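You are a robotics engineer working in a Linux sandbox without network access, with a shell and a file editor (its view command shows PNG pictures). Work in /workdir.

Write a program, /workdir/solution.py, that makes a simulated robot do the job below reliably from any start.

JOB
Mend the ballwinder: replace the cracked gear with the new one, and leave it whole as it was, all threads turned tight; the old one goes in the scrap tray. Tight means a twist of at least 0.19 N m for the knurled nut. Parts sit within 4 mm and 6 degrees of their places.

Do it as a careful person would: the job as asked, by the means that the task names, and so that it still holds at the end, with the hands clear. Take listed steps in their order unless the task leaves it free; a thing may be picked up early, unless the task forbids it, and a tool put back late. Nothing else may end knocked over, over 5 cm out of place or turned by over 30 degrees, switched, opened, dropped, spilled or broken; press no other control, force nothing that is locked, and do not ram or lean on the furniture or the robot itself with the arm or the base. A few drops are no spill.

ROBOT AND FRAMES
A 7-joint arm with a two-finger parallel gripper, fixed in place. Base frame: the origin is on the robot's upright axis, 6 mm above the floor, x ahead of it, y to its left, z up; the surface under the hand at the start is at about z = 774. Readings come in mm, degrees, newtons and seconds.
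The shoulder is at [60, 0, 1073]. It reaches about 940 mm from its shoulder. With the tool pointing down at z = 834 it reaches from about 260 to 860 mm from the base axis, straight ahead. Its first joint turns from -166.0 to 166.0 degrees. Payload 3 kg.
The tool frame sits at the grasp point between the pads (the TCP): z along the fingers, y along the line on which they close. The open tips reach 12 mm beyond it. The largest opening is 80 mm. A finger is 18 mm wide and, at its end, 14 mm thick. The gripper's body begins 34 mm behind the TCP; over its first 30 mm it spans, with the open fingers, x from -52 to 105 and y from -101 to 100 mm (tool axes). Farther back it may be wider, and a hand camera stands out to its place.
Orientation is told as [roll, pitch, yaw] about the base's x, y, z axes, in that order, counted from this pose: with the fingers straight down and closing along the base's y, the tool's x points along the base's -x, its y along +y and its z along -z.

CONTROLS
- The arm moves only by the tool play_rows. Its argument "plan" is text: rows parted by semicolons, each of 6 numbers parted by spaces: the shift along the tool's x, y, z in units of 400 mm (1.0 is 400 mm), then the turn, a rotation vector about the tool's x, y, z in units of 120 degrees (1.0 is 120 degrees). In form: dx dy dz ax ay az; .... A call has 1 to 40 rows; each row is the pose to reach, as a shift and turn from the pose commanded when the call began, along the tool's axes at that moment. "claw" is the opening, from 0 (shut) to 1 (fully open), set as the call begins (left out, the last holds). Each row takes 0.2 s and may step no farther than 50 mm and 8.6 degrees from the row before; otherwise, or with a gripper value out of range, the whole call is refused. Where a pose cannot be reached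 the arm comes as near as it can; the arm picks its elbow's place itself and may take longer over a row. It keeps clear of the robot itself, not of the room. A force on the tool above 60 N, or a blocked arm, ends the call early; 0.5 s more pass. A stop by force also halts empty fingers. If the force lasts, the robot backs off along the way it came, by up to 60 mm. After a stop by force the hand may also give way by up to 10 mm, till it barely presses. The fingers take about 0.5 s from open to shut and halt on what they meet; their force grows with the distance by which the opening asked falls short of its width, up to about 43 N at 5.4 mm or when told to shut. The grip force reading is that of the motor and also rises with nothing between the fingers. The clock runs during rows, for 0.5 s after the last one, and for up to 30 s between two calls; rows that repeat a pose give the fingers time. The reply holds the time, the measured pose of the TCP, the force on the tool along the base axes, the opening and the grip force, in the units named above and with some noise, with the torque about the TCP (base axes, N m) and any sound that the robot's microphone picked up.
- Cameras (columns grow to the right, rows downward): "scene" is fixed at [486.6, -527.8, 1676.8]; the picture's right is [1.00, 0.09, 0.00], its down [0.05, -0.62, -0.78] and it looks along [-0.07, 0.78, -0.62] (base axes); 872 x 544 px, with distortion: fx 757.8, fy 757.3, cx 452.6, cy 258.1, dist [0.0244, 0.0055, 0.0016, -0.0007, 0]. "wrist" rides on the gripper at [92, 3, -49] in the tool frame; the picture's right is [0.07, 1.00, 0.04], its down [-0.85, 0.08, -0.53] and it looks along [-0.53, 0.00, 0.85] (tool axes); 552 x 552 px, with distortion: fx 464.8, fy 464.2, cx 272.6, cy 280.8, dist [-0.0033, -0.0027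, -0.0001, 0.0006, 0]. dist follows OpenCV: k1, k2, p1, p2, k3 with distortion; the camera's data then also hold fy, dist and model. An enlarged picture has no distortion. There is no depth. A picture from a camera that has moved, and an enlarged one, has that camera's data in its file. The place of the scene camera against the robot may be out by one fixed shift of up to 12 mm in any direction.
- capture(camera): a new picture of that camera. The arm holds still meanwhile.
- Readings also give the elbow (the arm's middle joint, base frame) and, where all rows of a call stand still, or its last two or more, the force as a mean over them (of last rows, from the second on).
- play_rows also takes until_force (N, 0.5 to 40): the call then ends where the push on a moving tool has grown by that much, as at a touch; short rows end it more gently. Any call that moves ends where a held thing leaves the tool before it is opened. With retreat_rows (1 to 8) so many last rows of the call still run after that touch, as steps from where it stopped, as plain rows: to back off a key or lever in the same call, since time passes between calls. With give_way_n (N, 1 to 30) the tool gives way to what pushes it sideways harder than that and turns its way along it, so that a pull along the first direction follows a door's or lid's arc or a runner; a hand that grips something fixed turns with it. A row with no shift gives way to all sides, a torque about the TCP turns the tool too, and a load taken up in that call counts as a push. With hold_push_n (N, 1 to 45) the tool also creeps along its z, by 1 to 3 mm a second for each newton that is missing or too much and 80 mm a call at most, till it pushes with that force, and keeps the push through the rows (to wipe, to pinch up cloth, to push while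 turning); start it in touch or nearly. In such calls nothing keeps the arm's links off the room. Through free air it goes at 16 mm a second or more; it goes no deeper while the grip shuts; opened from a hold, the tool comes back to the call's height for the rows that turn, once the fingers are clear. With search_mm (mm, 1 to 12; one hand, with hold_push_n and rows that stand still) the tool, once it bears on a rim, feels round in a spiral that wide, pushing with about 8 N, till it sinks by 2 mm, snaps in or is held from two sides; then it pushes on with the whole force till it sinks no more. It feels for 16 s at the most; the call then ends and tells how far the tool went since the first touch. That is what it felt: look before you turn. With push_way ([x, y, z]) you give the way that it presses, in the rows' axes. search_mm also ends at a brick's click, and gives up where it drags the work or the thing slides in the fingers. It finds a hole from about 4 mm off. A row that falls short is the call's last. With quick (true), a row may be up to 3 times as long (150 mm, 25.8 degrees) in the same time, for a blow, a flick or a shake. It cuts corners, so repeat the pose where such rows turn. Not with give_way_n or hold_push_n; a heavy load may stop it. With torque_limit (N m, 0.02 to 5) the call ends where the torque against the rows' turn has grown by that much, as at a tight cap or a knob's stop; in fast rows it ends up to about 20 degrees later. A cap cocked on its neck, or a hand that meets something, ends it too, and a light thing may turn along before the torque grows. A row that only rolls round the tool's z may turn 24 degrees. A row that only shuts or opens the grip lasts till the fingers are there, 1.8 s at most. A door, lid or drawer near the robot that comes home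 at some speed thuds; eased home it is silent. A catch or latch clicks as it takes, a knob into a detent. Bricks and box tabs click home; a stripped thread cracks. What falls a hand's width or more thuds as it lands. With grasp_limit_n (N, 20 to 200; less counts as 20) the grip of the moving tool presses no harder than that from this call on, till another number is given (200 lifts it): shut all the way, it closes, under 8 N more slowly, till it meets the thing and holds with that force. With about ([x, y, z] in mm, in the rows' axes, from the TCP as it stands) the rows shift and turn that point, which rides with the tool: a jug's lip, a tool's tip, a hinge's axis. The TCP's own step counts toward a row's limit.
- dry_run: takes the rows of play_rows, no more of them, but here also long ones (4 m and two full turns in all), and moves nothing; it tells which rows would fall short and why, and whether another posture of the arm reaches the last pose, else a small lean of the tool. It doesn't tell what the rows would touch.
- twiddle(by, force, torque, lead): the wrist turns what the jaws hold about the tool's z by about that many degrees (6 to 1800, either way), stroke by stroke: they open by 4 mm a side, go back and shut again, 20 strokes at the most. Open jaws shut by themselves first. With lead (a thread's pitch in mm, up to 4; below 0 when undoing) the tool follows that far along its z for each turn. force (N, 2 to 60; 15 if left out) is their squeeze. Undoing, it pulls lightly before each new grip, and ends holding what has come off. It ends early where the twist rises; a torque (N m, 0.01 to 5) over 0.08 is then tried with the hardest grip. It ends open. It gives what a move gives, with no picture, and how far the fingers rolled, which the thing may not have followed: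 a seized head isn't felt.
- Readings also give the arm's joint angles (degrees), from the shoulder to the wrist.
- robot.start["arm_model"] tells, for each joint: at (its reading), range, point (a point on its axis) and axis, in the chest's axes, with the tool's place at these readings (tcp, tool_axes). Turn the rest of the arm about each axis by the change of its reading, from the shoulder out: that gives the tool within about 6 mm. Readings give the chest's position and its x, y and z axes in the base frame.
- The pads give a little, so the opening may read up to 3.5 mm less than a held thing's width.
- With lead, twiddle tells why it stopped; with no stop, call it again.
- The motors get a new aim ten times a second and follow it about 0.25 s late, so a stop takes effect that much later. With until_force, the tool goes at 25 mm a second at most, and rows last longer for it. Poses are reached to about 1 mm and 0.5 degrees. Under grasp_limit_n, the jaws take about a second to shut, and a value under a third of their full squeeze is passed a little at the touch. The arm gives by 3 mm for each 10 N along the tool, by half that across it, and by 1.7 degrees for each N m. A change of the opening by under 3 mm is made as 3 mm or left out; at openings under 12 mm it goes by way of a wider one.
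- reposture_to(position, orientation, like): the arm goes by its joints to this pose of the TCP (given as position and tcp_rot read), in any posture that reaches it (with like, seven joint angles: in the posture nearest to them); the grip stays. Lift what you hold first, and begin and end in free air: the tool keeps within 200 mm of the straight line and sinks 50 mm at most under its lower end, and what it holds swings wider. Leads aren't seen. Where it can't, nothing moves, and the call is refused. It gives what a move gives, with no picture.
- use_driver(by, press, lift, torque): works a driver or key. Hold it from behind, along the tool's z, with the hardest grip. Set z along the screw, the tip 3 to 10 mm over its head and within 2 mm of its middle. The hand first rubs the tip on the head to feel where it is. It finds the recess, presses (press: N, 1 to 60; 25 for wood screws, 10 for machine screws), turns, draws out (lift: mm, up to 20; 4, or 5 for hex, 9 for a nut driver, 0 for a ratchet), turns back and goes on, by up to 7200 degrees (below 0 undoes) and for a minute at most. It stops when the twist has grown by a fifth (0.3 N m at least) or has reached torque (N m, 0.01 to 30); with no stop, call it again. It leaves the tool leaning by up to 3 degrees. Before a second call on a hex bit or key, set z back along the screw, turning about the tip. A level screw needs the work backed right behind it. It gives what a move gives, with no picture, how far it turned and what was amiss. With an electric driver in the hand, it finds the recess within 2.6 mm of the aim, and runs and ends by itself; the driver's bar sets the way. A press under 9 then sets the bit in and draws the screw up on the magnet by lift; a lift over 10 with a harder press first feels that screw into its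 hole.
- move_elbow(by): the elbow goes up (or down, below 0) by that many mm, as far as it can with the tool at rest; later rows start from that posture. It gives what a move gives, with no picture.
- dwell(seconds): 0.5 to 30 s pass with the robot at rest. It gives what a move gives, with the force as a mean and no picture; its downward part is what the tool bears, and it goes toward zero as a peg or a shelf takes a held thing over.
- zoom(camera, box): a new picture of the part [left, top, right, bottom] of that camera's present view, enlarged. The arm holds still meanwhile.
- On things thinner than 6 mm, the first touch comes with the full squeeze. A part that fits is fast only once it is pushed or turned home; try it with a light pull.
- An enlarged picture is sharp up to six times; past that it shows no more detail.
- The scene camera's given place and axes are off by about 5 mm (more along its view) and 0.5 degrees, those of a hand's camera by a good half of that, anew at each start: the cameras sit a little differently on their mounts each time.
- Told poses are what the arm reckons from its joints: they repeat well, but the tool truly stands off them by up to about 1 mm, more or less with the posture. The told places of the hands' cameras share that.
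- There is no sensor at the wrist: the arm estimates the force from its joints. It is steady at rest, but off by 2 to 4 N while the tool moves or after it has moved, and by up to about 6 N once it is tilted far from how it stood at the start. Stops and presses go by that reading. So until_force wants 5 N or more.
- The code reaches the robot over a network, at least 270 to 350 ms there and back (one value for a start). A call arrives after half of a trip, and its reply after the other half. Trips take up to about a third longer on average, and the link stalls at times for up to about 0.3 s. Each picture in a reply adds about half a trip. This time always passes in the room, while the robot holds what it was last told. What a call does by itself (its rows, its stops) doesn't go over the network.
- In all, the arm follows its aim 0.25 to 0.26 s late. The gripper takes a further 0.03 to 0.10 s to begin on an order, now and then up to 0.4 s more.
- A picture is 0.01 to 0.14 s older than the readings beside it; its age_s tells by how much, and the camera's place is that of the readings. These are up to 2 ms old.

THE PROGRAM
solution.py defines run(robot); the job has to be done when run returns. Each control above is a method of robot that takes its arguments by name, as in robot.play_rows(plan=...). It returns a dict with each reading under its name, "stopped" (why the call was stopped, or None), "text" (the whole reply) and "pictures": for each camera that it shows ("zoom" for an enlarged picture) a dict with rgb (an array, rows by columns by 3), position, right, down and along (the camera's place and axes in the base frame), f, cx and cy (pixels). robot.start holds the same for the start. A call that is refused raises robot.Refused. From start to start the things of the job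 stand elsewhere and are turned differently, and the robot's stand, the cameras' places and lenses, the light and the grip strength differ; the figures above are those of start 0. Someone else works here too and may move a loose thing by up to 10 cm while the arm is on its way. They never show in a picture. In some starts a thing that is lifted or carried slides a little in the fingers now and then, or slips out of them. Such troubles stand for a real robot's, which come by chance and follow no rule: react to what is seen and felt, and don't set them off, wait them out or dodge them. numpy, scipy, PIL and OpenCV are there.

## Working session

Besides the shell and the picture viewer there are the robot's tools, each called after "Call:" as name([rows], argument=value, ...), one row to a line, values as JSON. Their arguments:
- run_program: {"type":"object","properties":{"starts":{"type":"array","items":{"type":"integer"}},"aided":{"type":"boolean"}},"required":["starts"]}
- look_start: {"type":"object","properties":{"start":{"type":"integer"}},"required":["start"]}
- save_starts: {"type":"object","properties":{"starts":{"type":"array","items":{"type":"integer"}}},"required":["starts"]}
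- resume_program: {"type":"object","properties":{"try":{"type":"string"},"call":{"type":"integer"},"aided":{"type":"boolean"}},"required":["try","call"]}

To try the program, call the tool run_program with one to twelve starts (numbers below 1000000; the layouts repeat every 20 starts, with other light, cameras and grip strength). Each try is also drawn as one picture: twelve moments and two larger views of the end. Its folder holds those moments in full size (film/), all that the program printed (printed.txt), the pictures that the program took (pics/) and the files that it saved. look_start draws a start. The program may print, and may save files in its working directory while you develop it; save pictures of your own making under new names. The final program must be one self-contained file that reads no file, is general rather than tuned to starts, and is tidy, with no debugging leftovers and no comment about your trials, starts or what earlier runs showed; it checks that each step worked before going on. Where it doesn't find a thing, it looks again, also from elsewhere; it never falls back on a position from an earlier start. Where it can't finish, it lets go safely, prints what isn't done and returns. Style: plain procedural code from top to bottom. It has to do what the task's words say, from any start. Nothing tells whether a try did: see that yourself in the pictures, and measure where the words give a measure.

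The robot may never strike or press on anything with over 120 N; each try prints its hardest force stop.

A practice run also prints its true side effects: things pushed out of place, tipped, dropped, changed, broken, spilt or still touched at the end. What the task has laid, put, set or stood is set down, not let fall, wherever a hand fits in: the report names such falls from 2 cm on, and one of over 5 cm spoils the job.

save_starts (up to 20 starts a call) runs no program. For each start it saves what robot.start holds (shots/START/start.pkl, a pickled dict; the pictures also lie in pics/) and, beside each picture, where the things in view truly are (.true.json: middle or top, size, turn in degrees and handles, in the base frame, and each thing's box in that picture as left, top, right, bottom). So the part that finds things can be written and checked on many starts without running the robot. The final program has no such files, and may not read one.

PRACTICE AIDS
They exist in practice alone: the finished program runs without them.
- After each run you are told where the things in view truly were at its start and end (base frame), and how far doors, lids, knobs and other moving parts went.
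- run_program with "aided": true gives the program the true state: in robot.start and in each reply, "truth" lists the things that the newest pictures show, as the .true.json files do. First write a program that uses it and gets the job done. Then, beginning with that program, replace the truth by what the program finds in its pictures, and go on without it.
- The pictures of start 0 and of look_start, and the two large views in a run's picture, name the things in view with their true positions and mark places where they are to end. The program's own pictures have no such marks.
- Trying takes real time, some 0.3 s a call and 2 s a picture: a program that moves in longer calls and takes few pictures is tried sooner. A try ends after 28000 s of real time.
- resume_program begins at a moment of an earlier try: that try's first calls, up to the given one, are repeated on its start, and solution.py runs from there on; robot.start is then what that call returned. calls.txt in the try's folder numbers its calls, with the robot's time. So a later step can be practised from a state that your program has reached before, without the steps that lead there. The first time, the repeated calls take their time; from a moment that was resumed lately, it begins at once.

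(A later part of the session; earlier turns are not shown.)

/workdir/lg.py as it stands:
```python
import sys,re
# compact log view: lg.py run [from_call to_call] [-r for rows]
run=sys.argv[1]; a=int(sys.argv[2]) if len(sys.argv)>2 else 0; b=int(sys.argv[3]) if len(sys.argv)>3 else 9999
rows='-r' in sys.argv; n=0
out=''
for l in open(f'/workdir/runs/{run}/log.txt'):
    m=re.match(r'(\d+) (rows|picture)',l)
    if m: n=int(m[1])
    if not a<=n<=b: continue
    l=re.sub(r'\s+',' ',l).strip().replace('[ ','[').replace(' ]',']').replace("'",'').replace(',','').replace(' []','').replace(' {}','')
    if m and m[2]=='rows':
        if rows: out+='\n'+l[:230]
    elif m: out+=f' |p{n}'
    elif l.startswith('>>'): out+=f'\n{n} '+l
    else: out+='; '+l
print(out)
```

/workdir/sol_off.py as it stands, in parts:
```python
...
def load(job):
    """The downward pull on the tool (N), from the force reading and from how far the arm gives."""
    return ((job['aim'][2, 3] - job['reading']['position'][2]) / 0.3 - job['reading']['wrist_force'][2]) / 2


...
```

Call:
run_program(starts=[20,21,22,24,25,27,29,31], aided=true)

```text
start 20: the program ran to its end; ended at 1037 s after 420 calls; force stops 0; side effects: none; picture: runs/036_start20/film.png
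truly, at the start (base frame, mm): ballwinder base middle [538.0, 400.0, 839.0], turned -52.0 degrees; large gear middle [501.0, 448.0, 841.0], turned -52.0 degrees; new gear middle [640.0, 238.0, 809.0], turned 65.0 degrees; gear cover middle [531.0, 410.0, 845.0], turned -52.0 degrees; winding spool middle [560.0, 372.0, 880.0], turned -52.0 degrees; crank middle [487.0, 466.0, 876.0], turned 128.0 degrees; knurled nut middle [501.0, 448.0, 876.0], turned -52.0 degrees; scrap top [451.0, 605.0, 802.0], turned 164.0 degrees; purple project board middle [570.0, 410.0, 786.0], turned -44.0 degrees; scrap tray middle [451.0, 605.0, 808.0], turned 164.0 degrees
truly, at the end (base frame, mm): ballwinder base middle [536.0, 401.0, 839.0], turned -54.0 degrees; large gear middle [500.0, 450.0, 841.0], turned -55.0 degrees; gear cover middle [528.0, 411.0, 845.0], turned -54.0 degrees; winding spool middle [556.0, 372.0, 880.0], turned -42.0 degrees; crank middle [487.0, 468.0, 876.0], turned 124.0 degrees; knurled nut middle [500.0, 450.0, 876.0], turned 70.0 degrees; cracked gear middle [451.0, 607.0, 813.0], turned -15.0 degrees; scrap top [451.0, 606.0, 802.0], turned 164.0 degrees; purple project board middle [570.0, 410.0, 786.0], turned -44.0 degrees; scrap tray middle [451.0, 606.0, 808.0], turned 164.0 degrees; ballwinder leaflet middle [715.0, 714.0, 907.0], turned -44.0 degrees; iron heat dial middle [409.0, 814.0, 853.0], turned to 0.0 degrees (shut 0.0, open 270.0)
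truly, parts that move: iron heat dial turns from 0 (shut) to 270 (open) degrees: 0 at the start, 0 to 0 on the way, 0 at the end; starch bottle trigger turns from 0 (shut) to 20 (open) degrees: -0 at the start, -0 to -0 on the way, -0 at the end; bobbin winder start key slides from 0 (shut) to 2 (open) mm: -0 at the start, -0 to -0 on the way, -0 at the end
scale 0.998 true 1.000 err [-0.7  0.3  0.1] yaw -0.0 mount [ 0.2 -0.7 -2.   0.1  0.1  0.1] board [-1. -0.] 0.1 [591. 230.] [590.0, 229.0, 24.0]
The ballwinder is mended and the cracked gear is in the scrap tray.

start 21: the program ran to its end; ended at 1046 s after 410 calls; force stops 0; side effects: none; picture: runs/036_start21/film.png
truly, at the start (base frame, mm): ballwinder base middle [491.0, 291.0, 852.0], turned -34.0 degrees; large gear middle [439.0, 326.0, 853.0], turned -34.0 degrees; new gear middle [577.0, 78.0, 821.0], turned 115.0 degrees; gear cover middle [481.0, 298.0, 857.0], turned -34.0 degrees; winding spool middle [522.0, 269.0, 894.0], turned -34.0 degrees; crank middle [420.0, 339.0, 890.0], turned 146.0 degrees; knurled nut middle [439.0, 326.0, 890.0], turned -34.0 degrees; scrap top [374.0, 484.0, 814.0], turned 130.0 degrees; purple project board middle [505.0, 253.0, 798.0], turned -49.0 degrees
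truly, at the end (base frame, mm): ballwinder base middle [490.0, 290.0, 852.0], turned -34.0 degrees; large gear middle [439.0, 324.0, 853.0], turned -35.0 degrees; gear cover middle [480.0, 297.0, 857.0], turned -34.0 degrees; winding spool middle [522.0, 269.0, 894.0], turned -35.0 degrees; crank middle [420.0, 337.0, 890.0], turned 145.0 degrees; knurled nut middle [438.0, 324.0, 890.0], turned 29.0 degrees; cracked gear middle [374.0, 485.0, 825.0], turned 4.0 degrees; scrap top [375.0, 485.0, 814.0], turned 130.0 degrees; purple project board middle [505.0, 253.0, 798.0], turned -49.0 degrees; scrap tray middle [375.0, 485.0, 820.0], turned 130.0 degrees; ballwinder leaflet middle [683.0, 518.0, 919.0], turned -52.0 degrees; iron heat dial middle [394.0, 660.0, 865.0], turned to 0.0 degrees (shut 0.0, open 270.0); iron middle [383.0, 651.0, 862.0], turned 38.0 degrees
truly, parts that move: iron heat dial turns from 0 (shut) to 270 (open) degrees: 0 at the start, 0 to 0 on the way, 0 at the end; starch bottle trigger turns from 0 (shut) to 20 (open) degrees: -0 at the start, -0 to -0 on the way, -0 at the end
scale 1.033 true 1.039 err [-1.7  0.2 -0.6] yaw -0.1 mount [ 2.8  4.2  2.9 -0.2  0.   0.1] board [-3.  1.] -0.4 [618. 228.] [616.0, 226.0, 24.0]
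call 131 Trouble: the crank has fallen over.
solution.py:383: RuntimeWarning: divide by zero encountered in divide
  columns, rows = (np.clip(local[k] / local[2] * float(view['focal'][k]) + float(view['centre'][k] + 1.5),
The ballwinder is mended and the cracked gear is in the scrap tray.

start 22: the program ran to its end; ended at 758 s after 327 calls; force stops 0; side effects: none; picture: runs/036_start22/film.png
truly, at the start (base frame, mm): ballwinder base middle [240.0, 539.0, 850.0], turned 6.0 degrees; large gear middle [182.0, 532.0, 851.0], turned 6.0 degrees; new gear middle [407.0, 535.0, 821.0], turned 133.0 degrees; gear cover middle [229.0, 537.0, 855.0], turned 6.0 degrees; winding spool middle [276.0, 543.0, 890.0], turned 6.0 degrees; crank middle [160.0, 530.0, 886.0], turned -174.0 degrees; knurled nut middle [182.0, 532.0, 886.0], turned 6.0 degrees; scrap top [-4.0, 636.0, 815.0], turned 168.0 degrees; purple project board middle [226.0, 588.0, 798.0], turned 3.0 degrees
truly, at the end (base frame, mm): ballwinder base middle [240.0, 538.0, 850.0], turned 7.0 degrees; large gear middle [182.0, 531.0, 851.0], turned 7.0 degrees; gear cover middle [228.0, 537.0, 855.0], turned 7.0 degrees; winding spool middle [275.0, 543.0, 890.0], turned 8.0 degrees; crank middle [160.0, 529.0, 886.0], turned -174.0 degrees; knurled nut middle [182.0, 531.0, 886.0], turned 47.0 degrees; cracked gear middle [-4.0, 639.0, 825.0], turned 50.0 degrees; scrap top [-4.0, 638.0, 815.0], turned 168.0 degrees; purple project board middle [226.0, 589.0, 798.0], turned 2.0 degrees; scrap tray middle [-4.0, 638.0, 821.0], turned 168.0 degrees; ballwinder leaflet middle [100.0, 904.0, 919.0], turned 4.0 degrees
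truly, parts that move: iron heat dial turns from 0 (shut) to 270 (open) degrees: 0 at the start, 0 to 0 on the way, 0 at the end; bobbin winder start key slides from 0 (shut) to 2 (open) mm: -0 at the start, -0 to -0 on the way, -0 at the end
scale 0.973 true 0.978 err [-0.7  0.5  0.9] yaw 0.4 mount [ 1.1 -3.3 -1.4  0.2  0.1 -0.1] board [-1. -1.] -0.2 [606. 230.] [604.0, 229.0, 24.0]
The ballwinder is mended and the cracked gear is in the scrap tray.

start 24: the program ran to its end; ended at 22 s after 14 calls; force stops 0; side effects: none; picture: runs/036_start24/film.png
truly, at the start (base frame, mm): ballwinder base middle [285.0, 643.0, 839.0], turned -20.0 degrees; large gear middle [227.0, 664.0, 841.0], turned -20.0 degrees; new gear middle [473.0, 595.0, 809.0], turned -175.0 degrees; gear cover middle [273.0, 647.0, 845.0], turned -20.0 degrees; winding spool middle [320.0, 630.0, 881.0], turned -20.0 degrees; crank middle [205.0, 672.0, 877.0], turned 160.0 degrees; knurled nut middle [227.0, 664.0, 877.0], turned -20.0 degrees; scrap top [79.0, 709.0, 802.0], turned 144.0 degrees; small orange t-shirt middle [-165.0, 543.0, 806.0], its own corners (two of the hem, then the upper outer ends) [[-86.0, 538.0, 776.0], [-158.0, 538.0, 776.0], [-202.0, 647.0, 775.0], [-120.0, 460.0, 775.0]], the middle of its top edge [-245.0, 575.0, 779.0], 20% lying open
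truly, at the end (base frame, mm): ballwinder base middle [285.0, 643.0, 839.0], turned -20.0 degrees; large gear middle [227.0, 664.0, 841.0], turned -20.0 degrees; new gear middle [473.0, 595.0, 809.0], turned -175.0 degrees; gear cover middle [273.0, 647.0, 845.0], turned -20.0 degrees; winding spool middle [320.0, 630.0, 881.0], turned -20.0 degrees; crank middle [205.0, 672.0, 877.0], turned 160.0 degrees; knurled nut middle [227.0, 664.0, 877.0], turned -20.0 degrees; scrap top [79.0, 709.0, 802.0], turned 144.0 degrees; small orange t-shirt middle [-165.0, 543.0, 806.0], its own corners (two of the hem, then the upper outer ends) [[-86.0, 538.0, 776.0], [-158.0, 538.0, 776.0], [-202.0, 647.0, 775.0], [-120.0, 460.0, 775.0]], the middle of its top edge [-245.0, 575.0, 779.0], 20% lying open
call 14 Trouble: the ballwinder was not found.
Not done: park the spool, park the nut, park the crank, park the cover, scrap the old gear, mount the new gear, mount the cover, mount the spool, mount the crank, fasten the nut.

start 25: the program ran to its end; ended at 809 s after 346 calls; force stops 0; side effects: none; picture: runs/036_start25/film.png
truly, at the start (base frame, mm): ballwinder base middle [552.0, 344.0, 835.0], turned -35.0 degrees; large gear middle [504.0, 378.0, 836.0], turned -35.0 degrees; new gear middle [648.0, 149.0, 805.0], turned -153.0 degrees; gear cover middle [542.0, 351.0, 840.0], turned -35.0 degrees; winding spool middle [581.0, 324.0, 875.0], turned -35.0 degrees; crank middle [485.0, 391.0, 871.0], turned 145.0 degrees; knurled nut middle [504.0, 378.0, 871.0], turned -35.0 degrees; scrap top [447.0, 515.0, 799.0], turned 12.0 degrees; scrap tray middle [447.0, 515.0, 805.0], turned 12.0 degrees; purple project board middle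 [581.0, 325.0, 783.0], turned -46.0 degrees; small orange t-shirt middle [118.0, 555.0, 803.0], its own corners (two of the hem, then the upper outer ends) [[177.0, 503.0, 773.0], [120.0, 547.0, 773.0], [152.0, 659.0, 773.0], [103.0, 462.0, 773.0]], the middle of its top edge [74.0, 630.0, 777.0], 20% lying open
truly, at the end (base frame, mm): ballwinder base middle [552.0, 346.0, 835.0], turned -36.0 degrees; large gear middle [504.0, 380.0, 836.0], turned -36.0 degrees; gear cover middle [543.0, 354.0, 840.0], turned -36.0 degrees; winding spool middle [581.0, 326.0, 875.0], turned -21.0 degrees; crank middle [487.0, 393.0, 871.0], turned 143.0 degrees; knurled nut middle [504.0, 380.0, 871.0], turned 2.0 degrees; cracked gear middle [449.0, 517.0, 809.0], turned 12.0 degrees; scrap top [448.0, 516.0, 799.0], turned 12.0 degrees; purple project board middle [581.0, 326.0, 783.0], turned -46.0 degrees; scrap tray middle [448.0, 516.0, 805.0], turned 12.0 degrees; ballwinder leaflet middle [709.0, 652.0, 904.0], turned -45.0 degrees; starch bottle trigger middle [898.0, 477.0, 952.0], turned to -0.0 degrees (shut 0.0, open 20.0)
truly, parts that move: iron heat dial turns from 0 (shut) to 270 (open) degrees: 0 at the start, 0 to 0 on the way, 0 at the end; starch bottle trigger turns from 0 (shut) to 20 (open) degrees: -0 at the start, -0 to -0 on the way, -0 at the end; bobbin winder start key slides from 0 (shut) to 2 (open) mm: -0 at the start, -0 to -0 on the way, -0 at the end
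scale 0.979 true 0.983 err [ 0.5 -0.3 -0. ] yaw -0.3 mount [ 0.5 -0.6  8.   0.2 -0.5  0.2] board [-0. -2.] -0.3 [587. 228.] [585.0, 225.0, 23.0]
call 193 Trouble: the spool slipped out of the fingers.
The ballwinder is mended and the cracked gear is in the scrap tray.

start 27: the program ran to its end; ended at 856 s after 357 calls; force stops 0; side effects: none; picture: runs/036_start27/film.png
truly, at the start (base frame, mm): ballwinder base middle [523.0, 500.0, 849.0], turned -37.0 degrees; large gear middle [475.0, 536.0, 851.0], turned -37.0 degrees; new gear middle [665.0, 313.0, 819.0], turned 74.0 degrees; gear cover middle [514.0, 507.0, 854.0], turned -37.0 degrees; winding spool middle [552.0, 478.0, 890.0], turned -37.0 degrees; crank middle [457.0, 550.0, 886.0], turned 143.0 degrees; knurled nut middle [475.0, 536.0, 886.0], turned -37.0 degrees
truly, at the end (base frame, mm): ballwinder base middle [525.0, 501.0, 849.0], turned -38.0 degrees; large gear middle [477.0, 538.0, 851.0], turned -38.0 degrees; gear cover middle [516.0, 509.0, 854.0], turned -38.0 degrees; winding spool middle [553.0, 480.0, 890.0], turned -38.0 degrees; crank middle [460.0, 552.0, 886.0], turned 141.0 degrees; knurled nut middle [477.0, 538.0, 886.0], turned 62.0 degrees; cracked gear middle [416.0, 671.0, 823.0], turned 34.0 degrees; purple project board middle [563.0, 470.0, 796.0], turned -42.0 degrees; scrap tray middle [416.0, 670.0, 818.0], turned -146.0 degrees; ballwinder leaflet middle [688.0, 779.0, 917.0], turned -40.0 degrees; iron middle [367.0, 848.0, 860.0], turned 50.0 degrees
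truly, parts that move: iron heat dial turns from 0 (shut) to 270 (open) degrees: 0 at the start, 0 to 0 on the way, 0 at the end; starch bottle trigger turns from 0 (shut) to 20 (open) degrees: -0 at the start, -0 to -0 on the way, -0 at the end; bobbin winder start key slides from 0 (shut) to 2 (open) mm: -0 at the start, -0 to -0 on the way, -0 at the end
scale 1.001 true 1.000 err [-0.1  0.   0.5] yaw -0.3 mount [ 0.4  2.4 -0.7  0.  -0.  -0. ] board [-1.  0.] 0.1 [592. 215.] [590.0, 213.0, 24.0]
The ballwinder is mended and the cracked gear is in the scrap tray.

start 29: the program ran to its end; ended at 3094 s after 773 calls; force stops 0; side effects: ww spool on the floor; picture: runs/036_start29/film.png
truly, at the start (base frame, mm): ballwinder base middle [581.0, 301.0, 837.0], turned -70.0 degrees; large gear middle [560.0, 359.0, 839.0], turned -70.0 degrees; new gear middle [653.0, 113.0, 806.0], turned -36.0 degrees; gear cover middle [577.0, 312.0, 843.0], turned -70.0 degrees; winding spool middle [594.0, 266.0, 879.0], turned -70.0 degrees; crank middle [552.0, 380.0, 875.0], turned 110.0 degrees; knurled nut middle [560.0, 359.0, 875.0], turned -70.0 degrees; scrap top [460.0, 495.0, 800.0], turned -121.0 degrees; small orange t-shirt middle [158.0, 478.0, 803.0], its own corners (two of the hem, then the upper outer ends) [[217.0, 425.0, 773.0], [160.0, 470.0, 773.0], [193.0, 582.0, 773.0], [142.0, 385.0, 773.0]], the middle of its top edge [115.0, 553.0, 777.0], 20% lying open; scrap tray middle [460.0, 495.0, 806.0], turned -121.0 degrees; button blank middle [56.0, 624.0, 775.0], turned -43.0 degrees; coat button middle [182.0, 700.0, 779.0], turned -34.0 degrees
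truly, at the end (base frame, mm): ballwinder base middle [581.0, 301.0, 837.0], turned -70.0 degrees; large gear middle [560.0, 359.0, 839.0], turned -70.0 degrees; small gear middle [594.0, 266.0, 837.0], turned -70.0 degrees; new gear middle [653.0, 113.0, 806.0], turned -36.0 degrees; gear cover middle [577.0, 312.0, 843.0], turned -70.0 degrees; crank middle [552.0, 380.0, 875.0], turned 110.0 degrees; knurled nut middle [560.0, 359.0, 875.0], turned -70.0 degrees; scrap top [460.0, 495.0, 800.0], turned -121.0 degrees; scrap tray middle [460.0, 495.0, 806.0], turned -121.0 degrees; small orange t-shirt middle [158.0, 478.0, 803.0], its own corners (two of the hem, then the upper outer ends) [[217.0, 425.0, 773.0], [160.0, 470.0, 773.0], [193.0, 582.0, 773.0], [142.0, 385.0, 773.0]], the middle of its top edge [115.0, 553.0, 777.0], 20% lying open; purple project board middle [586.0, 286.0, 784.0], turned -48.0 degrees; iron heat dial middle [447.0, 676.0, 851.0], turned to 0.0 degrees (shut 0.0, open 270.0)
truly, parts that move: iron heat dial turns from 0 (shut) to 270 (open) degrees: 0 at the start, 0 to 0 on the way, 0 at the end; starch bottle trigger turns from 0 (shut) to 20 (open) degrees: -0 at the start, -0 to -0 on the way, -0 at the end
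scale 1.022 true 1.022 err [-0.1  0.4  0.3] yaw 0.1 mount [ 0.6 -1.3 -0.9 -0.3 -0.3  0.1] board [-1. -1.] 0.7 [584. 225.] [582.0, 221.0, 24.0]
call 46 Trouble: the spool slipped out of the fingers.
call 112 Trouble: the spool was not found.
call 178 Trouble: the spool was not found.
call 244 Trouble: the spool was not found.
call 310 Trouble: the spool was not found.
call 376 Trouble: the spool was not found.
call 442 Trouble: the spool was not found.
call 508 Trouble: the spool was not found.
call 574 Trouble: the spool was not found.
call 640 Trouble: the spool was not found.
call 706 Trouble: the spool was not found.
call 772 Trouble: the spool was not found.
Not done: park the spool, park the nut, park the crank, park the cover, scrap the old gear, mount the new gear, mount the cover, mount the spool, mount the crank, fasten the nut.

start 31: the program ran to its end; ended at 825 s after 348 calls; force stops 0; side effects: none; picture: runs/036_start31/film.png
truly, at the start (base frame, mm): ballwinder base middle [577.0, -146.0, 845.0], turned -67.0 degrees; large gear middle [553.0, -89.0, 847.0], turned -67.0 degrees; new gear middle [497.0, -358.0, 815.0], turned 24.0 degrees; gear cover middle [572.0, -134.0, 851.0], turned -67.0 degrees; winding spool middle [592.0, -179.0, 887.0], turned -67.0 degrees; crank middle [543.0, -68.0, 882.0], turned 113.0 degrees; knurled nut middle [553.0, -89.0, 883.0], turned -67.0 degrees; scrap top [627.0, 61.0, 808.0], turned -99.0 degrees; small orange t-shirt middle [403.0, 254.0, 813.0], its own corners (two of the hem, then the upper outer ends) [[407.0, 175.0, 782.0], [399.0, 247.0, 782.0], [502.0, 302.0, 782.0], [325.0, 200.0, 782.0]], the middle of its top edge [426.0, 338.0, 786.0], 20% lying open; scrap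 tray middle [627.0, 61.0, 814.0], turned -99.0 degrees; button blank middle [432.0, 370.0, 784.0], turned -102.0 degrees; iron heat dial middle [747.0, 188.0, 860.0], turned to 0.0 degrees (shut 0.0, open 270.0); coat button middle [578.0, 393.0, 788.0], turned -79.0 degrees; coat button middle [610.0, 393.0, 788.0], turned -103.0 degrees; button dish middle [594.0, 409.0, 794.0], turned 179.0 degrees; iron middle [732.0, 188.0, 856.0], turned -1.0 degrees
truly, at the end (base frame, mm): ballwinder base middle [577.0, -145.0, 845.0], turned -66.0 degrees; large gear middle [553.0, -89.0, 847.0], turned -66.0 degrees; gear cover middle [574.0, -134.0, 851.0], turned -66.0 degrees; winding spool middle [593.0, -180.0, 887.0], turned -65.0 degrees; crank middle [544.0, -68.0, 882.0], turned 114.0 degrees; knurled nut middle [553.0, -89.0, 883.0], turned -28.0 degrees; cracked gear middle [630.0, 60.0, 819.0], turned -9.0 degrees; scrap top [629.0, 61.0, 808.0], turned -99.0 degrees; purple project board middle [576.0, -184.0, 792.0], turned -89.0 degrees; scrap tray middle [629.0, 61.0, 814.0], turned -99.0 degrees; ballwinder leaflet middle [883.0, -104.0, 913.0], turned -91.0 degrees; iron heat dial middle [747.0, 188.0, 860.0], turned to 0.0 degrees (shut 0.0, open 270.0); iron middle [732.0, 188.0, 856.0], turned -1.0 degrees; small orange t-shirt middle [403.0, 254.0, 813.0], its own corners (two of the hem, then the upper outer ends) [[407.0, 175.0, 782.0], [399.0, 247.0, 782.0], [502.0, 302.0, 782.0], [325.0, 200.0, 782.0]], the middle of its top edge [426.0, 338.0, 786.0], 20% lying open
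truly, parts that move: iron heat dial turns from 0 (shut) to 270 (open) degrees: 0 at the start, 0 to 0 on the way, 0 at the end; starch bottle trigger turns from 0 (shut) to 20 (open) degrees: -0 at the start, -0 to -0 on the way, -0 at the end
scale 1.015 true 1.022 err [ 0.3 -0.2  1.1] yaw 0.5 mount [-0.4 -1.  -3.  -0.1  0.1 -0. ] board [-0. -1.] 0.2 [580. 229.] [580.0, 228.0, 23.0]
The ballwinder is mended and the cracked gear is in the scrap tray.
```

```bash
cd /workdir; python3 lg.py 036_start24 -r | cut -c1-200; ls runs/036_start24/pics; cat sh.py; python3 lg.py 036_start29 36 50 -r | cut -c1-330
```

```text
000_scene.json
000_scene.png
000_wrist.json
000_wrist.png
001_wrist.json
001_wrist.png
002_scene.json
002_scene.png
004_wrist.json
004_wrist.png
007_wrist.json
007_wrist.png
009_wrist.json
009_wrist.png
011_wrist.json
011_wrist.png
014_wrist.json
014_wrist.png
016_wrist.json
016_wrist.png
# sh.py cols size run:n,n,n ...   (o = overlay known things)
from off import *
ims=[]
for a in sys.argv[3:]:
    if a=='o': continue
    r,ns=a.split(':'); r=glob.glob(f'/workdir/runs/{r}')[0]
    for n in ns.split(','):
        job,v,T=P(f'{r}/p{int(n):03d}.pkl'); it=[]
        if 'o' in sys.argv:
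            it=[(shape_of(job,'winder'),job['where']['winder'])]
            if job['held']: it.append((PARTS[job['held']]['shape'],tool_pose(job['reading'])@job['grip']))
        ims.append(draw(job,v,it,label=r[-8:]+' '+n))
sheet(ims,int(sys.argv[1]),int(sys.argv[2]))
 |p36
37 rows 11 {claw: 1.0} t 110.7 [524.7 450.4 1016.5] [0.1 -0.2 -156.8] F [2.5 -0.9 -1.6] Tz 0.0 w 80.0 |p38; scan tray (False 0.73 (tilt 0 0 err array([-0.7 0.5 -0.3])))
38 >> park spool
38 >> take spool
39 rows 6 {claw: 1.0} t 121.0 [594.1 265.6 949.6] [-0.3 0.0 -169.7] F [0.5 -0.1 0.0] Tz -0.05 w 80.0 |p40; match 0.67 [-0.2 -0. 0.1 0.]
41 rows 1 {claw: 0.6 grasp_limit_n: 200.0} t 123.3 [594.0 265.8 949.6] [-0.2 0.0 -170.2] F [0.9 -1.0 -0.4] Tz -0.05 w 48.1 [mean force: [0.74 -0.89 -0.37]]
42 rows 14 {until_force: 8.0} t 127.1 [593.3 266.0 902.9] [-0.2 0.0 -170.2] F [1.0 -0.9 -0.9] Tz -0.05 w 48.1; lower 0.0
43 rows 1 {claw: 0.0 grasp_limit_n: 200.0} t 128.3 [593.2 265.9 902.7] [-0.2 0.0 -170.2] F [1.0 -0.9 -0.8] Tz -0.05 w 31.6 [mean force: [0.98 -0.94 -0.82]]
44 rows 11 {until_force: 8.0} t 131.4 [593.0 265.3 933.3] [-0.2 0.0 -170.2] F [0.6 -0.7 -2.4] Tz -0.07 w 31.6; feel False short by 0.0; load 1.3
46 rows 15 t 136.1 [540.1 48.5 974.7] [0.0 0.1 162.7] F [0.1 -0.4 -1.3] Tz 0.04 w 0.0 [heard: thud stopped in row 15: the held thing left the tool; the commanded pose is now the measured one]; INHAND 46 [-23.8 167. 177.7] tilt 148 yaw -69; !! the spool slipped out of the fingers
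47 rows 1 {claw: 0.6 grasp_limit_n: 200.0} t 137.4 [540.2 48.6 974.6] [0.0 0.1 162.7] F [0.1 -0.5 -1.3] Tz 0.05 w 47.8 [mean force: [0.15 -0.44 -1.26] heard: thud thud]
48 rows 6 {until_force: 8.0} t 139.5 [540.3 48.7 1005.0] [0.0 0.2 162.7] F [1.1 -2.0 -2.1] Tz -0.26 w 47.8; feel False short by 0.0
49 rows 1 t 140.6 [540.2 48.7 1004.7] [0.0 0.1 162.7] F [1.1 -2.0 -2.2] Tz -0.25 w 47.8 [mean force: [1.1 -1.98 -2.19]]
49 >> locate spool
49 >> seek spool
50 rows 20 {claw: 1.0} t 145.5 [539.7 98.5 1012.3] [0.0 0.0 6.5] F [1.1 -0.7 -1.5] Tz -0.03 w 80.0Traceback (most recent call last):
  File "/workdir/lg.py", line 3, in <module>
    run=sys.argv[1]; a=int(sys.argv[2]) if len(sys.argv)>2 else 0; b=int(sys.argv[3]) if len(sys.argv)>3 else 9999
                       ~~~^^^^^^^^^^^^^
ValueError: invalid literal for int() with base 10: '-r'
```

View /workdir/runs/036_start29/film.png

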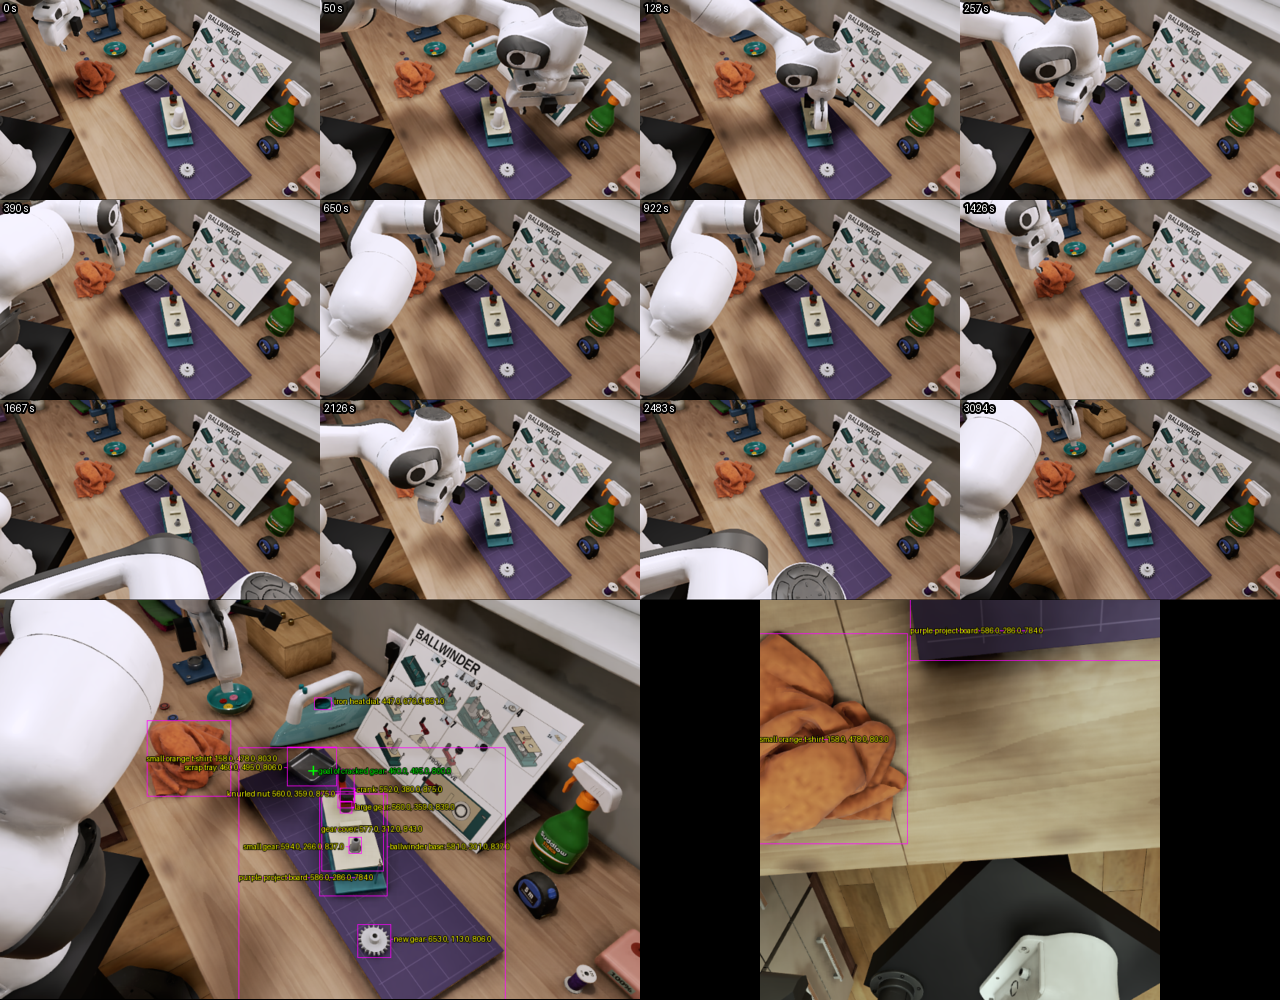

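```bash
cd /workdir && python3 lg.py 036_start24 0 99 -r | cut -c1-200; python3 - <<'E'
import cv2,numpy as np,glob
fs=sorted(glob.glob('runs/036_start24/pics/*.png'))[3:]
ims=[cv2.imread(f) for f in fs]
a=ims[0]; r=[cv2.resize(i,(436,436)) for i in ims[1:]]
top=np.zeros((544,1308,3),np.uint8); top[:,:872]=a
cv2.imwrite('v/a.png',np.vstack([top,np.hstack(r[:3]),np.hstack(r[3:6])]))
E
```

```text
 |p1 |p2
3 rows 13 {claw: 1.0} t 3.6 [-67.8 385.0 1076.3] [0.1 0.1 13.8] F [-0.7 -1.2 0.8] Tz -0.01 w 79.9 ["out of reach approached as far as the arm can: row 3 (row 3: the arm would meet the robots body; sho
5 rows 15 {claw: 1.0} t 11.8 [-168.9 345.2 1148.0] [-0.1 0.2 127.7] F [0.1 -0.9 0.4] Tz -0.01 w 79.9 |p6
7 rows 8 {claw: 1.0} t 14.7 [-64.6 370.2 1147.6] [0.1 0.0 112.4] F [-0.2 -0.7 0.7] Tz 0.03 w 79.9 ["out of reach approached as far as the arm can: row 4 (row 4: the arm would meet the robots body; sho
9 rows 8 {claw: 1.0} t 16.7 [-117.1 330.9 1147.4] [-0.1 0.3 122.0] F [0.7 -0.6 -0.2] Tz 0.09 w 79.9 ["out of reach approached as far as the arm can: row 2 (row 2: the arm would meet the robots body; s
11 rows 12 {claw: 1.0} t 18.9 [-32.0 326.2 1148.3] [-0.1 0.0 108.8] F [-0.9 -0.7 -1.0] Tz 0.03 w 79.9 ["out of reach approached as far as the arm can: row 3 (row 3: the arm would meet the robots body;
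13 rows 13 {claw: 1.0} t 20.9 [-56.1 297.9 1148.3] [0.0 0.2 115.1] F [0.6 -0.1 0.6] Tz 0.0 w 79.9 ["out of reach approached as far as the arm can: row 2 (row 2: the arm would meet the robots body; sho
```

View /workdir/v/a.png

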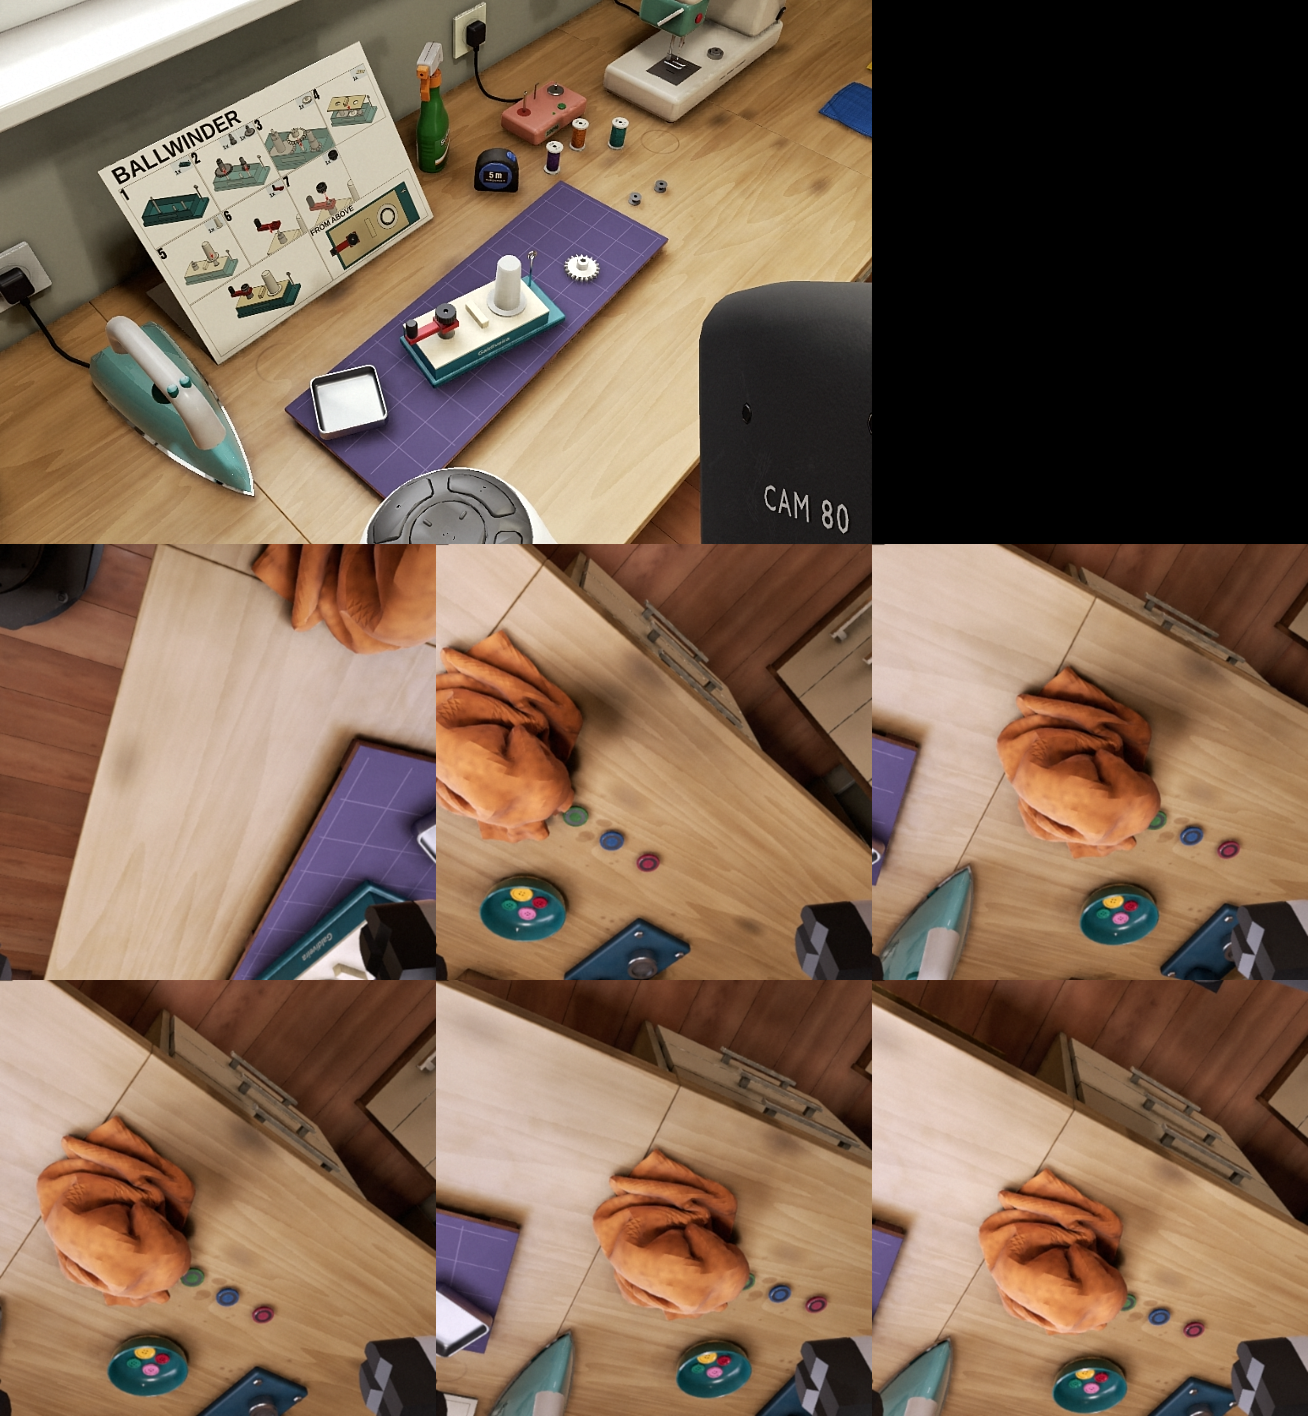

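```bash
cd /workdir && grep -h "reach" runs/036_start24/log.txt | cut -c1-600 | head -3; python3 - <<'E'
import pickle,glob,json,numpy as np
for s in sorted(int(f.split('/')[1]) for f in glob.glob('shots/*/start.pkl')):
    d=pickle.load(open(f'shots/{s}/start.pkl','rb'))
    t=json.load(open(f'shots/{s}/pics/000_scene.true.json')) if glob.glob(f'shots/{s}/pics/000_scene.true.json') else None
    b=[x for x in (t if isinstance(t,list) else t.get('things',[])) if 'ballwinder base' in x['name']] if t else []
    if s<20 or s==24: print(s,d['position'],d['tcp_rot'][2],np.round(d['pictures']['scene']['position']), b and b[0]['centre'])
print(json.load(open('runs/036_start24/pics/000_scene.json'))['position'])
E
ls shots | tr '\n' ' '; grep -l "robot's body" runs/*/log.txt; head -c 1500 runs/036_start24/calls.txt
```

```text
3 rows 13 {'claw': 1.0} t 3.6 [-67.8, 385.0, 1076.3] [0.1, 0.1, 13.8] F [-0.7, -1.2, 0.8] Tz -0.01 w 79.9 ["out of reach, approached as far as the arm can: row 3 (row 3: the arm would meet the robot's body; short by 12.0 mm and 2.0 degrees)"]
7 rows 8 {'claw': 1.0} t 14.7 [-64.6, 370.2, 1147.6] [0.1, 0.0, 112.4] F [-0.2, -0.7, 0.7] Tz 0.03 w 79.9 ["out of reach, approached as far as the arm can: row 4 (row 4: the arm would meet the robot's body; short by 35.0 mm and 5.0 degrees)"]
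9 rows 8 {'claw': 1.0} t 16.7 [-117.1, 330.9, 1147.4] [-0.1, 0.3, 122.0] F [0.7, -0.6, -0.2] Tz 0.09 w 79.9 ["out of reach, approached as far as the arm can: row 2 (row 2: the arm would meet the robot's body; short by 12.0 mm and 2.0 degrees)"]
0 [58.7, 492.8, 1102.4] 0.0 [ 487. -528. 1677.] [538.0, 400.0, 839.0]
1 [391.4, 123.7, 1058.6] 0.0 [  -6.  565. 1560.] [491.0, 290.0, 852.0]
2 [192.4, 443.8, 1106.7] 0.0 [-332.  325. 1576.] [240.0, 539.0, 850.0]
3 [255.0, 489.8, 1092.0] 0.1 [-283.  322. 1551.] [215.0, 607.0, 834.0]
4 [-154.4, 469.3, 1044.6] 0.0 [ 585.  244. 1583.] [285.0, 643.0, 839.0]
5 [491.0, 25.0, 1102.5] 0.0 [-320.  476. 1769.] [552.0, 344.0, 835.0]
6 [492.8, 233.6, 1127.6] -0.1 [ 256. -712. 1814.] [592.0, -48.0, 840.0]
7 [295.6, 384.7, 1138.4] 0.0 [ 700.  -59. 1548.] [523.0, 500.0, 849.0]
8 [227.3, 453.6, 1079.8] -0.2 [-640.  279. 1672.] [226.0, 609.0, 845.0]
9 [369.9, 313.9, 1089.4] 0.0 [ -18.  600. 1436.] [581.0, 301.0, 837.0]
10 [386.9, 146.5, 1085.1] 0.0 [-219.  646. 1894.] [580.0, 473.0, 853.0]
11 [307.8, -214.0, 1130.9] -0.1 [ 197.  357. 1493.] [577.0, -146.0, 845.0]
12 [175.6, 415.7, 1135.1] 0.1 [-390.  409. 1475.] [240.0, 583.0, 838.0]
13 [163.4, 481.8, 1083.6] 0.0 [ 852.  374. 1459.] [251.0, 713.0, 841.0]
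14 [403.7, 106.6, 1112.9] 0.0 [  70.  490. 1666.] [536.0, 310.0, 854.0]
15 [168.0, 496.6, 1060.7] 0.0 [ 771.  107. 1373.] [265.0, 619.0, 848.0]
16 [126.9, 529.4, 1137.4] 0.0 [ 684.  141. 1398.] [252.0, 637.0, 843.0]
17 [341.6, 226.0, 1124.1] 0.0 [  20. -781. 1625.] [566.0, -26.0, 835.0]
18 [476.4, -47.6, 1113.1] 0.0 [ 114.  413. 1454.] [572.0, -105.0, 838.0]
19 [361.3, 368.0, 1148.6] 0.0 [ 476. -196. 1645.] [567.0, 270.0, 849.0]
[-256.6, 275.3, 1657.2]
0 1 10 11 12 13 14 15 16 17 18 19 2 3 4 5 6 7 8 9 runs/036_start24/log.txt
1 0.2 s capture
2 0.7 s capture
3 3.6 s play_rows
4 3.9 s capture
5 11.8 s play_rows
6 12.0 s capture
7 14.7 s play_rows
8 15.0 s capture
9 16.7 s play_rows
10 16.9 s capture
11 18.9 s play_rows
12 19.2 s capture
13 20.9 s play_rows
14 21.2 s capture
```

View /workdir/runs/036_start24/film.png

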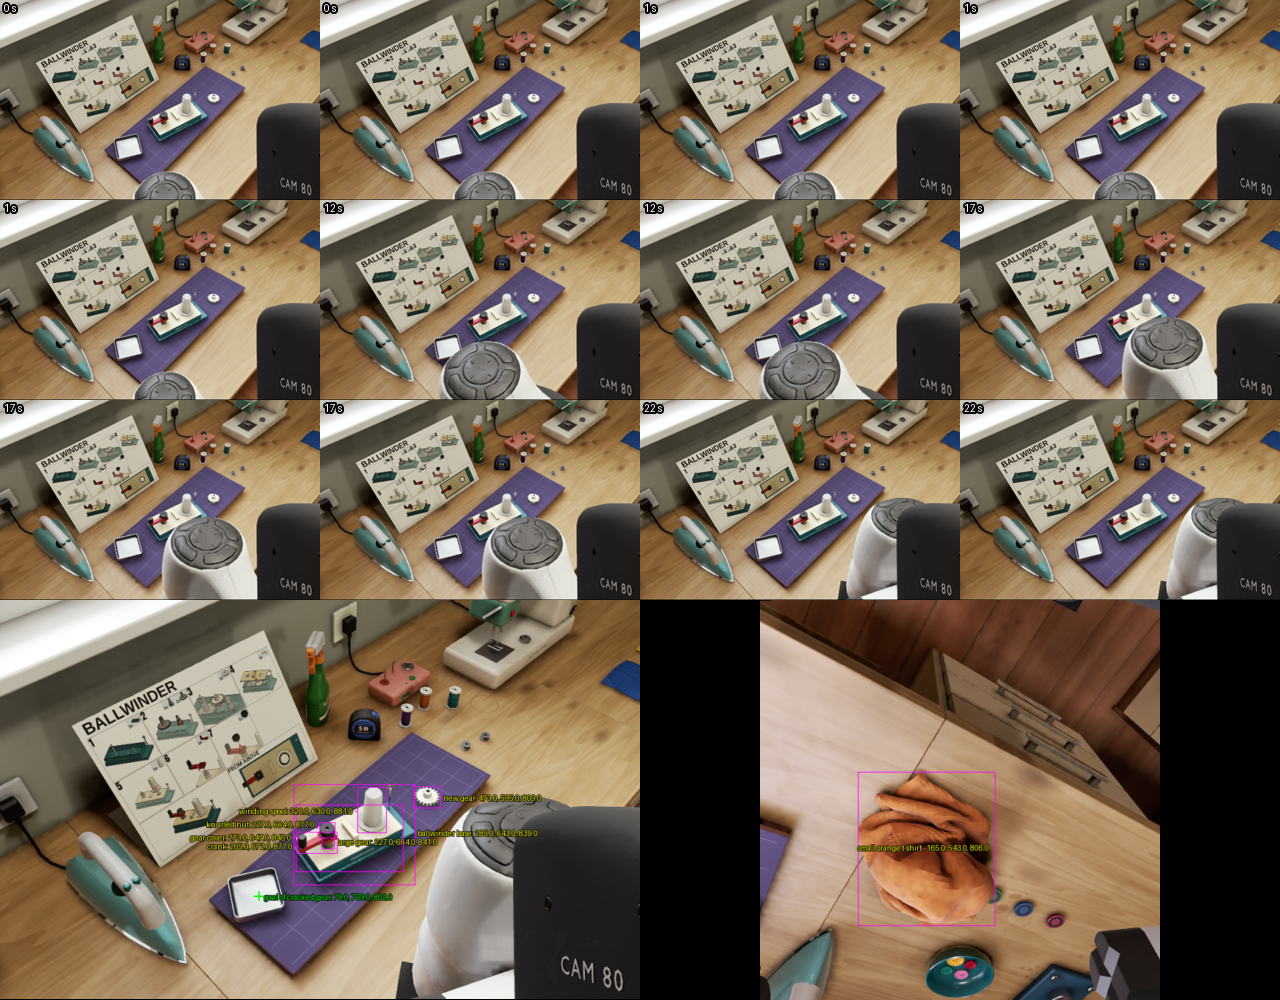

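```bash
cd /workdir && ls -d runs/*start4 runs/*start24; cat runs/036_start24/pics/000_scene.json | tr -d ' \n'; echo; python3 - <<'E'
import cv2,numpy as np,glob,pickle
ims=[cv2.resize(cv2.imread(f'shots/{s}/pics/000_scene.png'),(327,204),interpolation=cv2.INTER_AREA) for s in range(20)]
for s,i in enumerate(ims): cv2.putText(i,str(s),(5,20),0,0.7,(0,255,255),2)
cv2.imwrite('v/a.png',np.vstack([np.hstack(ims[k:k+4]) for k in range(0,20,4)]))
d=pickle.load(open('shots/4/start.pkl','rb')); print({k:v for k,v in d.items() if k not in('pictures','text')})
E
```

```text
runs/015_start4
runs/036_start24
{"position":[-256.6,275.3,1657.2],"right":[0.6034,-0.7974,0.0],"down":[-0.6,-0.4541,-0.6586],"along":[0.5252,0.3974,-0.7525],"f":757.8,"cx":462.2,"cy":282.0,"fy":757.5,"dist":[0.0227,0.0118,-0.001,0.0004,0],"model":"radial","age_s":0.084}
{'stopped': None, 'time': 0.0, 'position': [-154.4, 469.3, 1044.6], 'tcp_rot': [0.0, 0.0, 0.0], 'wrist_force': [0.0, 0.0, 0.0], 'ft_torque': [0.0, 0.0, 0.0], 'gripper_width': 80.1, 'grasp_force': 0.0, 'joint angles': [72.6, -5.0, 41.3, 127.1, 3.9, 56.7, 111.6], 'elbow': [18.0, 48.6, 1393.1], 'chest position': [-0.1, 0.2, 1073.0], 'chest axes': [[1.0, 0.0, 0.0], [0.0, 1.0, 0.0], [0.0, 0.0, 1.0]], 'arm_model': {'at': [72.64, -4.97, 41.26, 127.06, 3.86, 56.75, 111.64], 'range': [[-164.0, 164.0], [-99.0, 99.0], [-164.0, 164.0], [6.0, 174.0], [-164.0, 164.0], [-33.0, 179.0], [-209.0, 119.0]], 'point': [[60.0, 0.0, 0.0], [60.0, 0.0, 0.0], [51.8, -26.1, 314.8], [18.3, 49.1, 320.2], [-122.0, 387.4, 178.4], [-122.0, 387.4, 178.4], [-154.4, 469.2, 71.4]], 'axis': [[0.0, 0.0, 1.0], [-0.9544, 0.2984, 0.0], [-0.0258, -0.0826, 0.9962], [-0.9135, -0.4028, -0.0571], [-0.3084, 0.7772, -0.5485], [-0.9293, -0.3693, -0.0008], [0.0008, 0.0001, -1.0]], 'slides':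 [False, False, False, False, False, False, False], 'tcp': [-154.3, 469.2, -28.6], 'tool_axes': [[-1.0, -0.0006, -0.0008], [-0.0006, 1.0, 0.0001], [0.0008, 0.0001, -1.0]]}}
```

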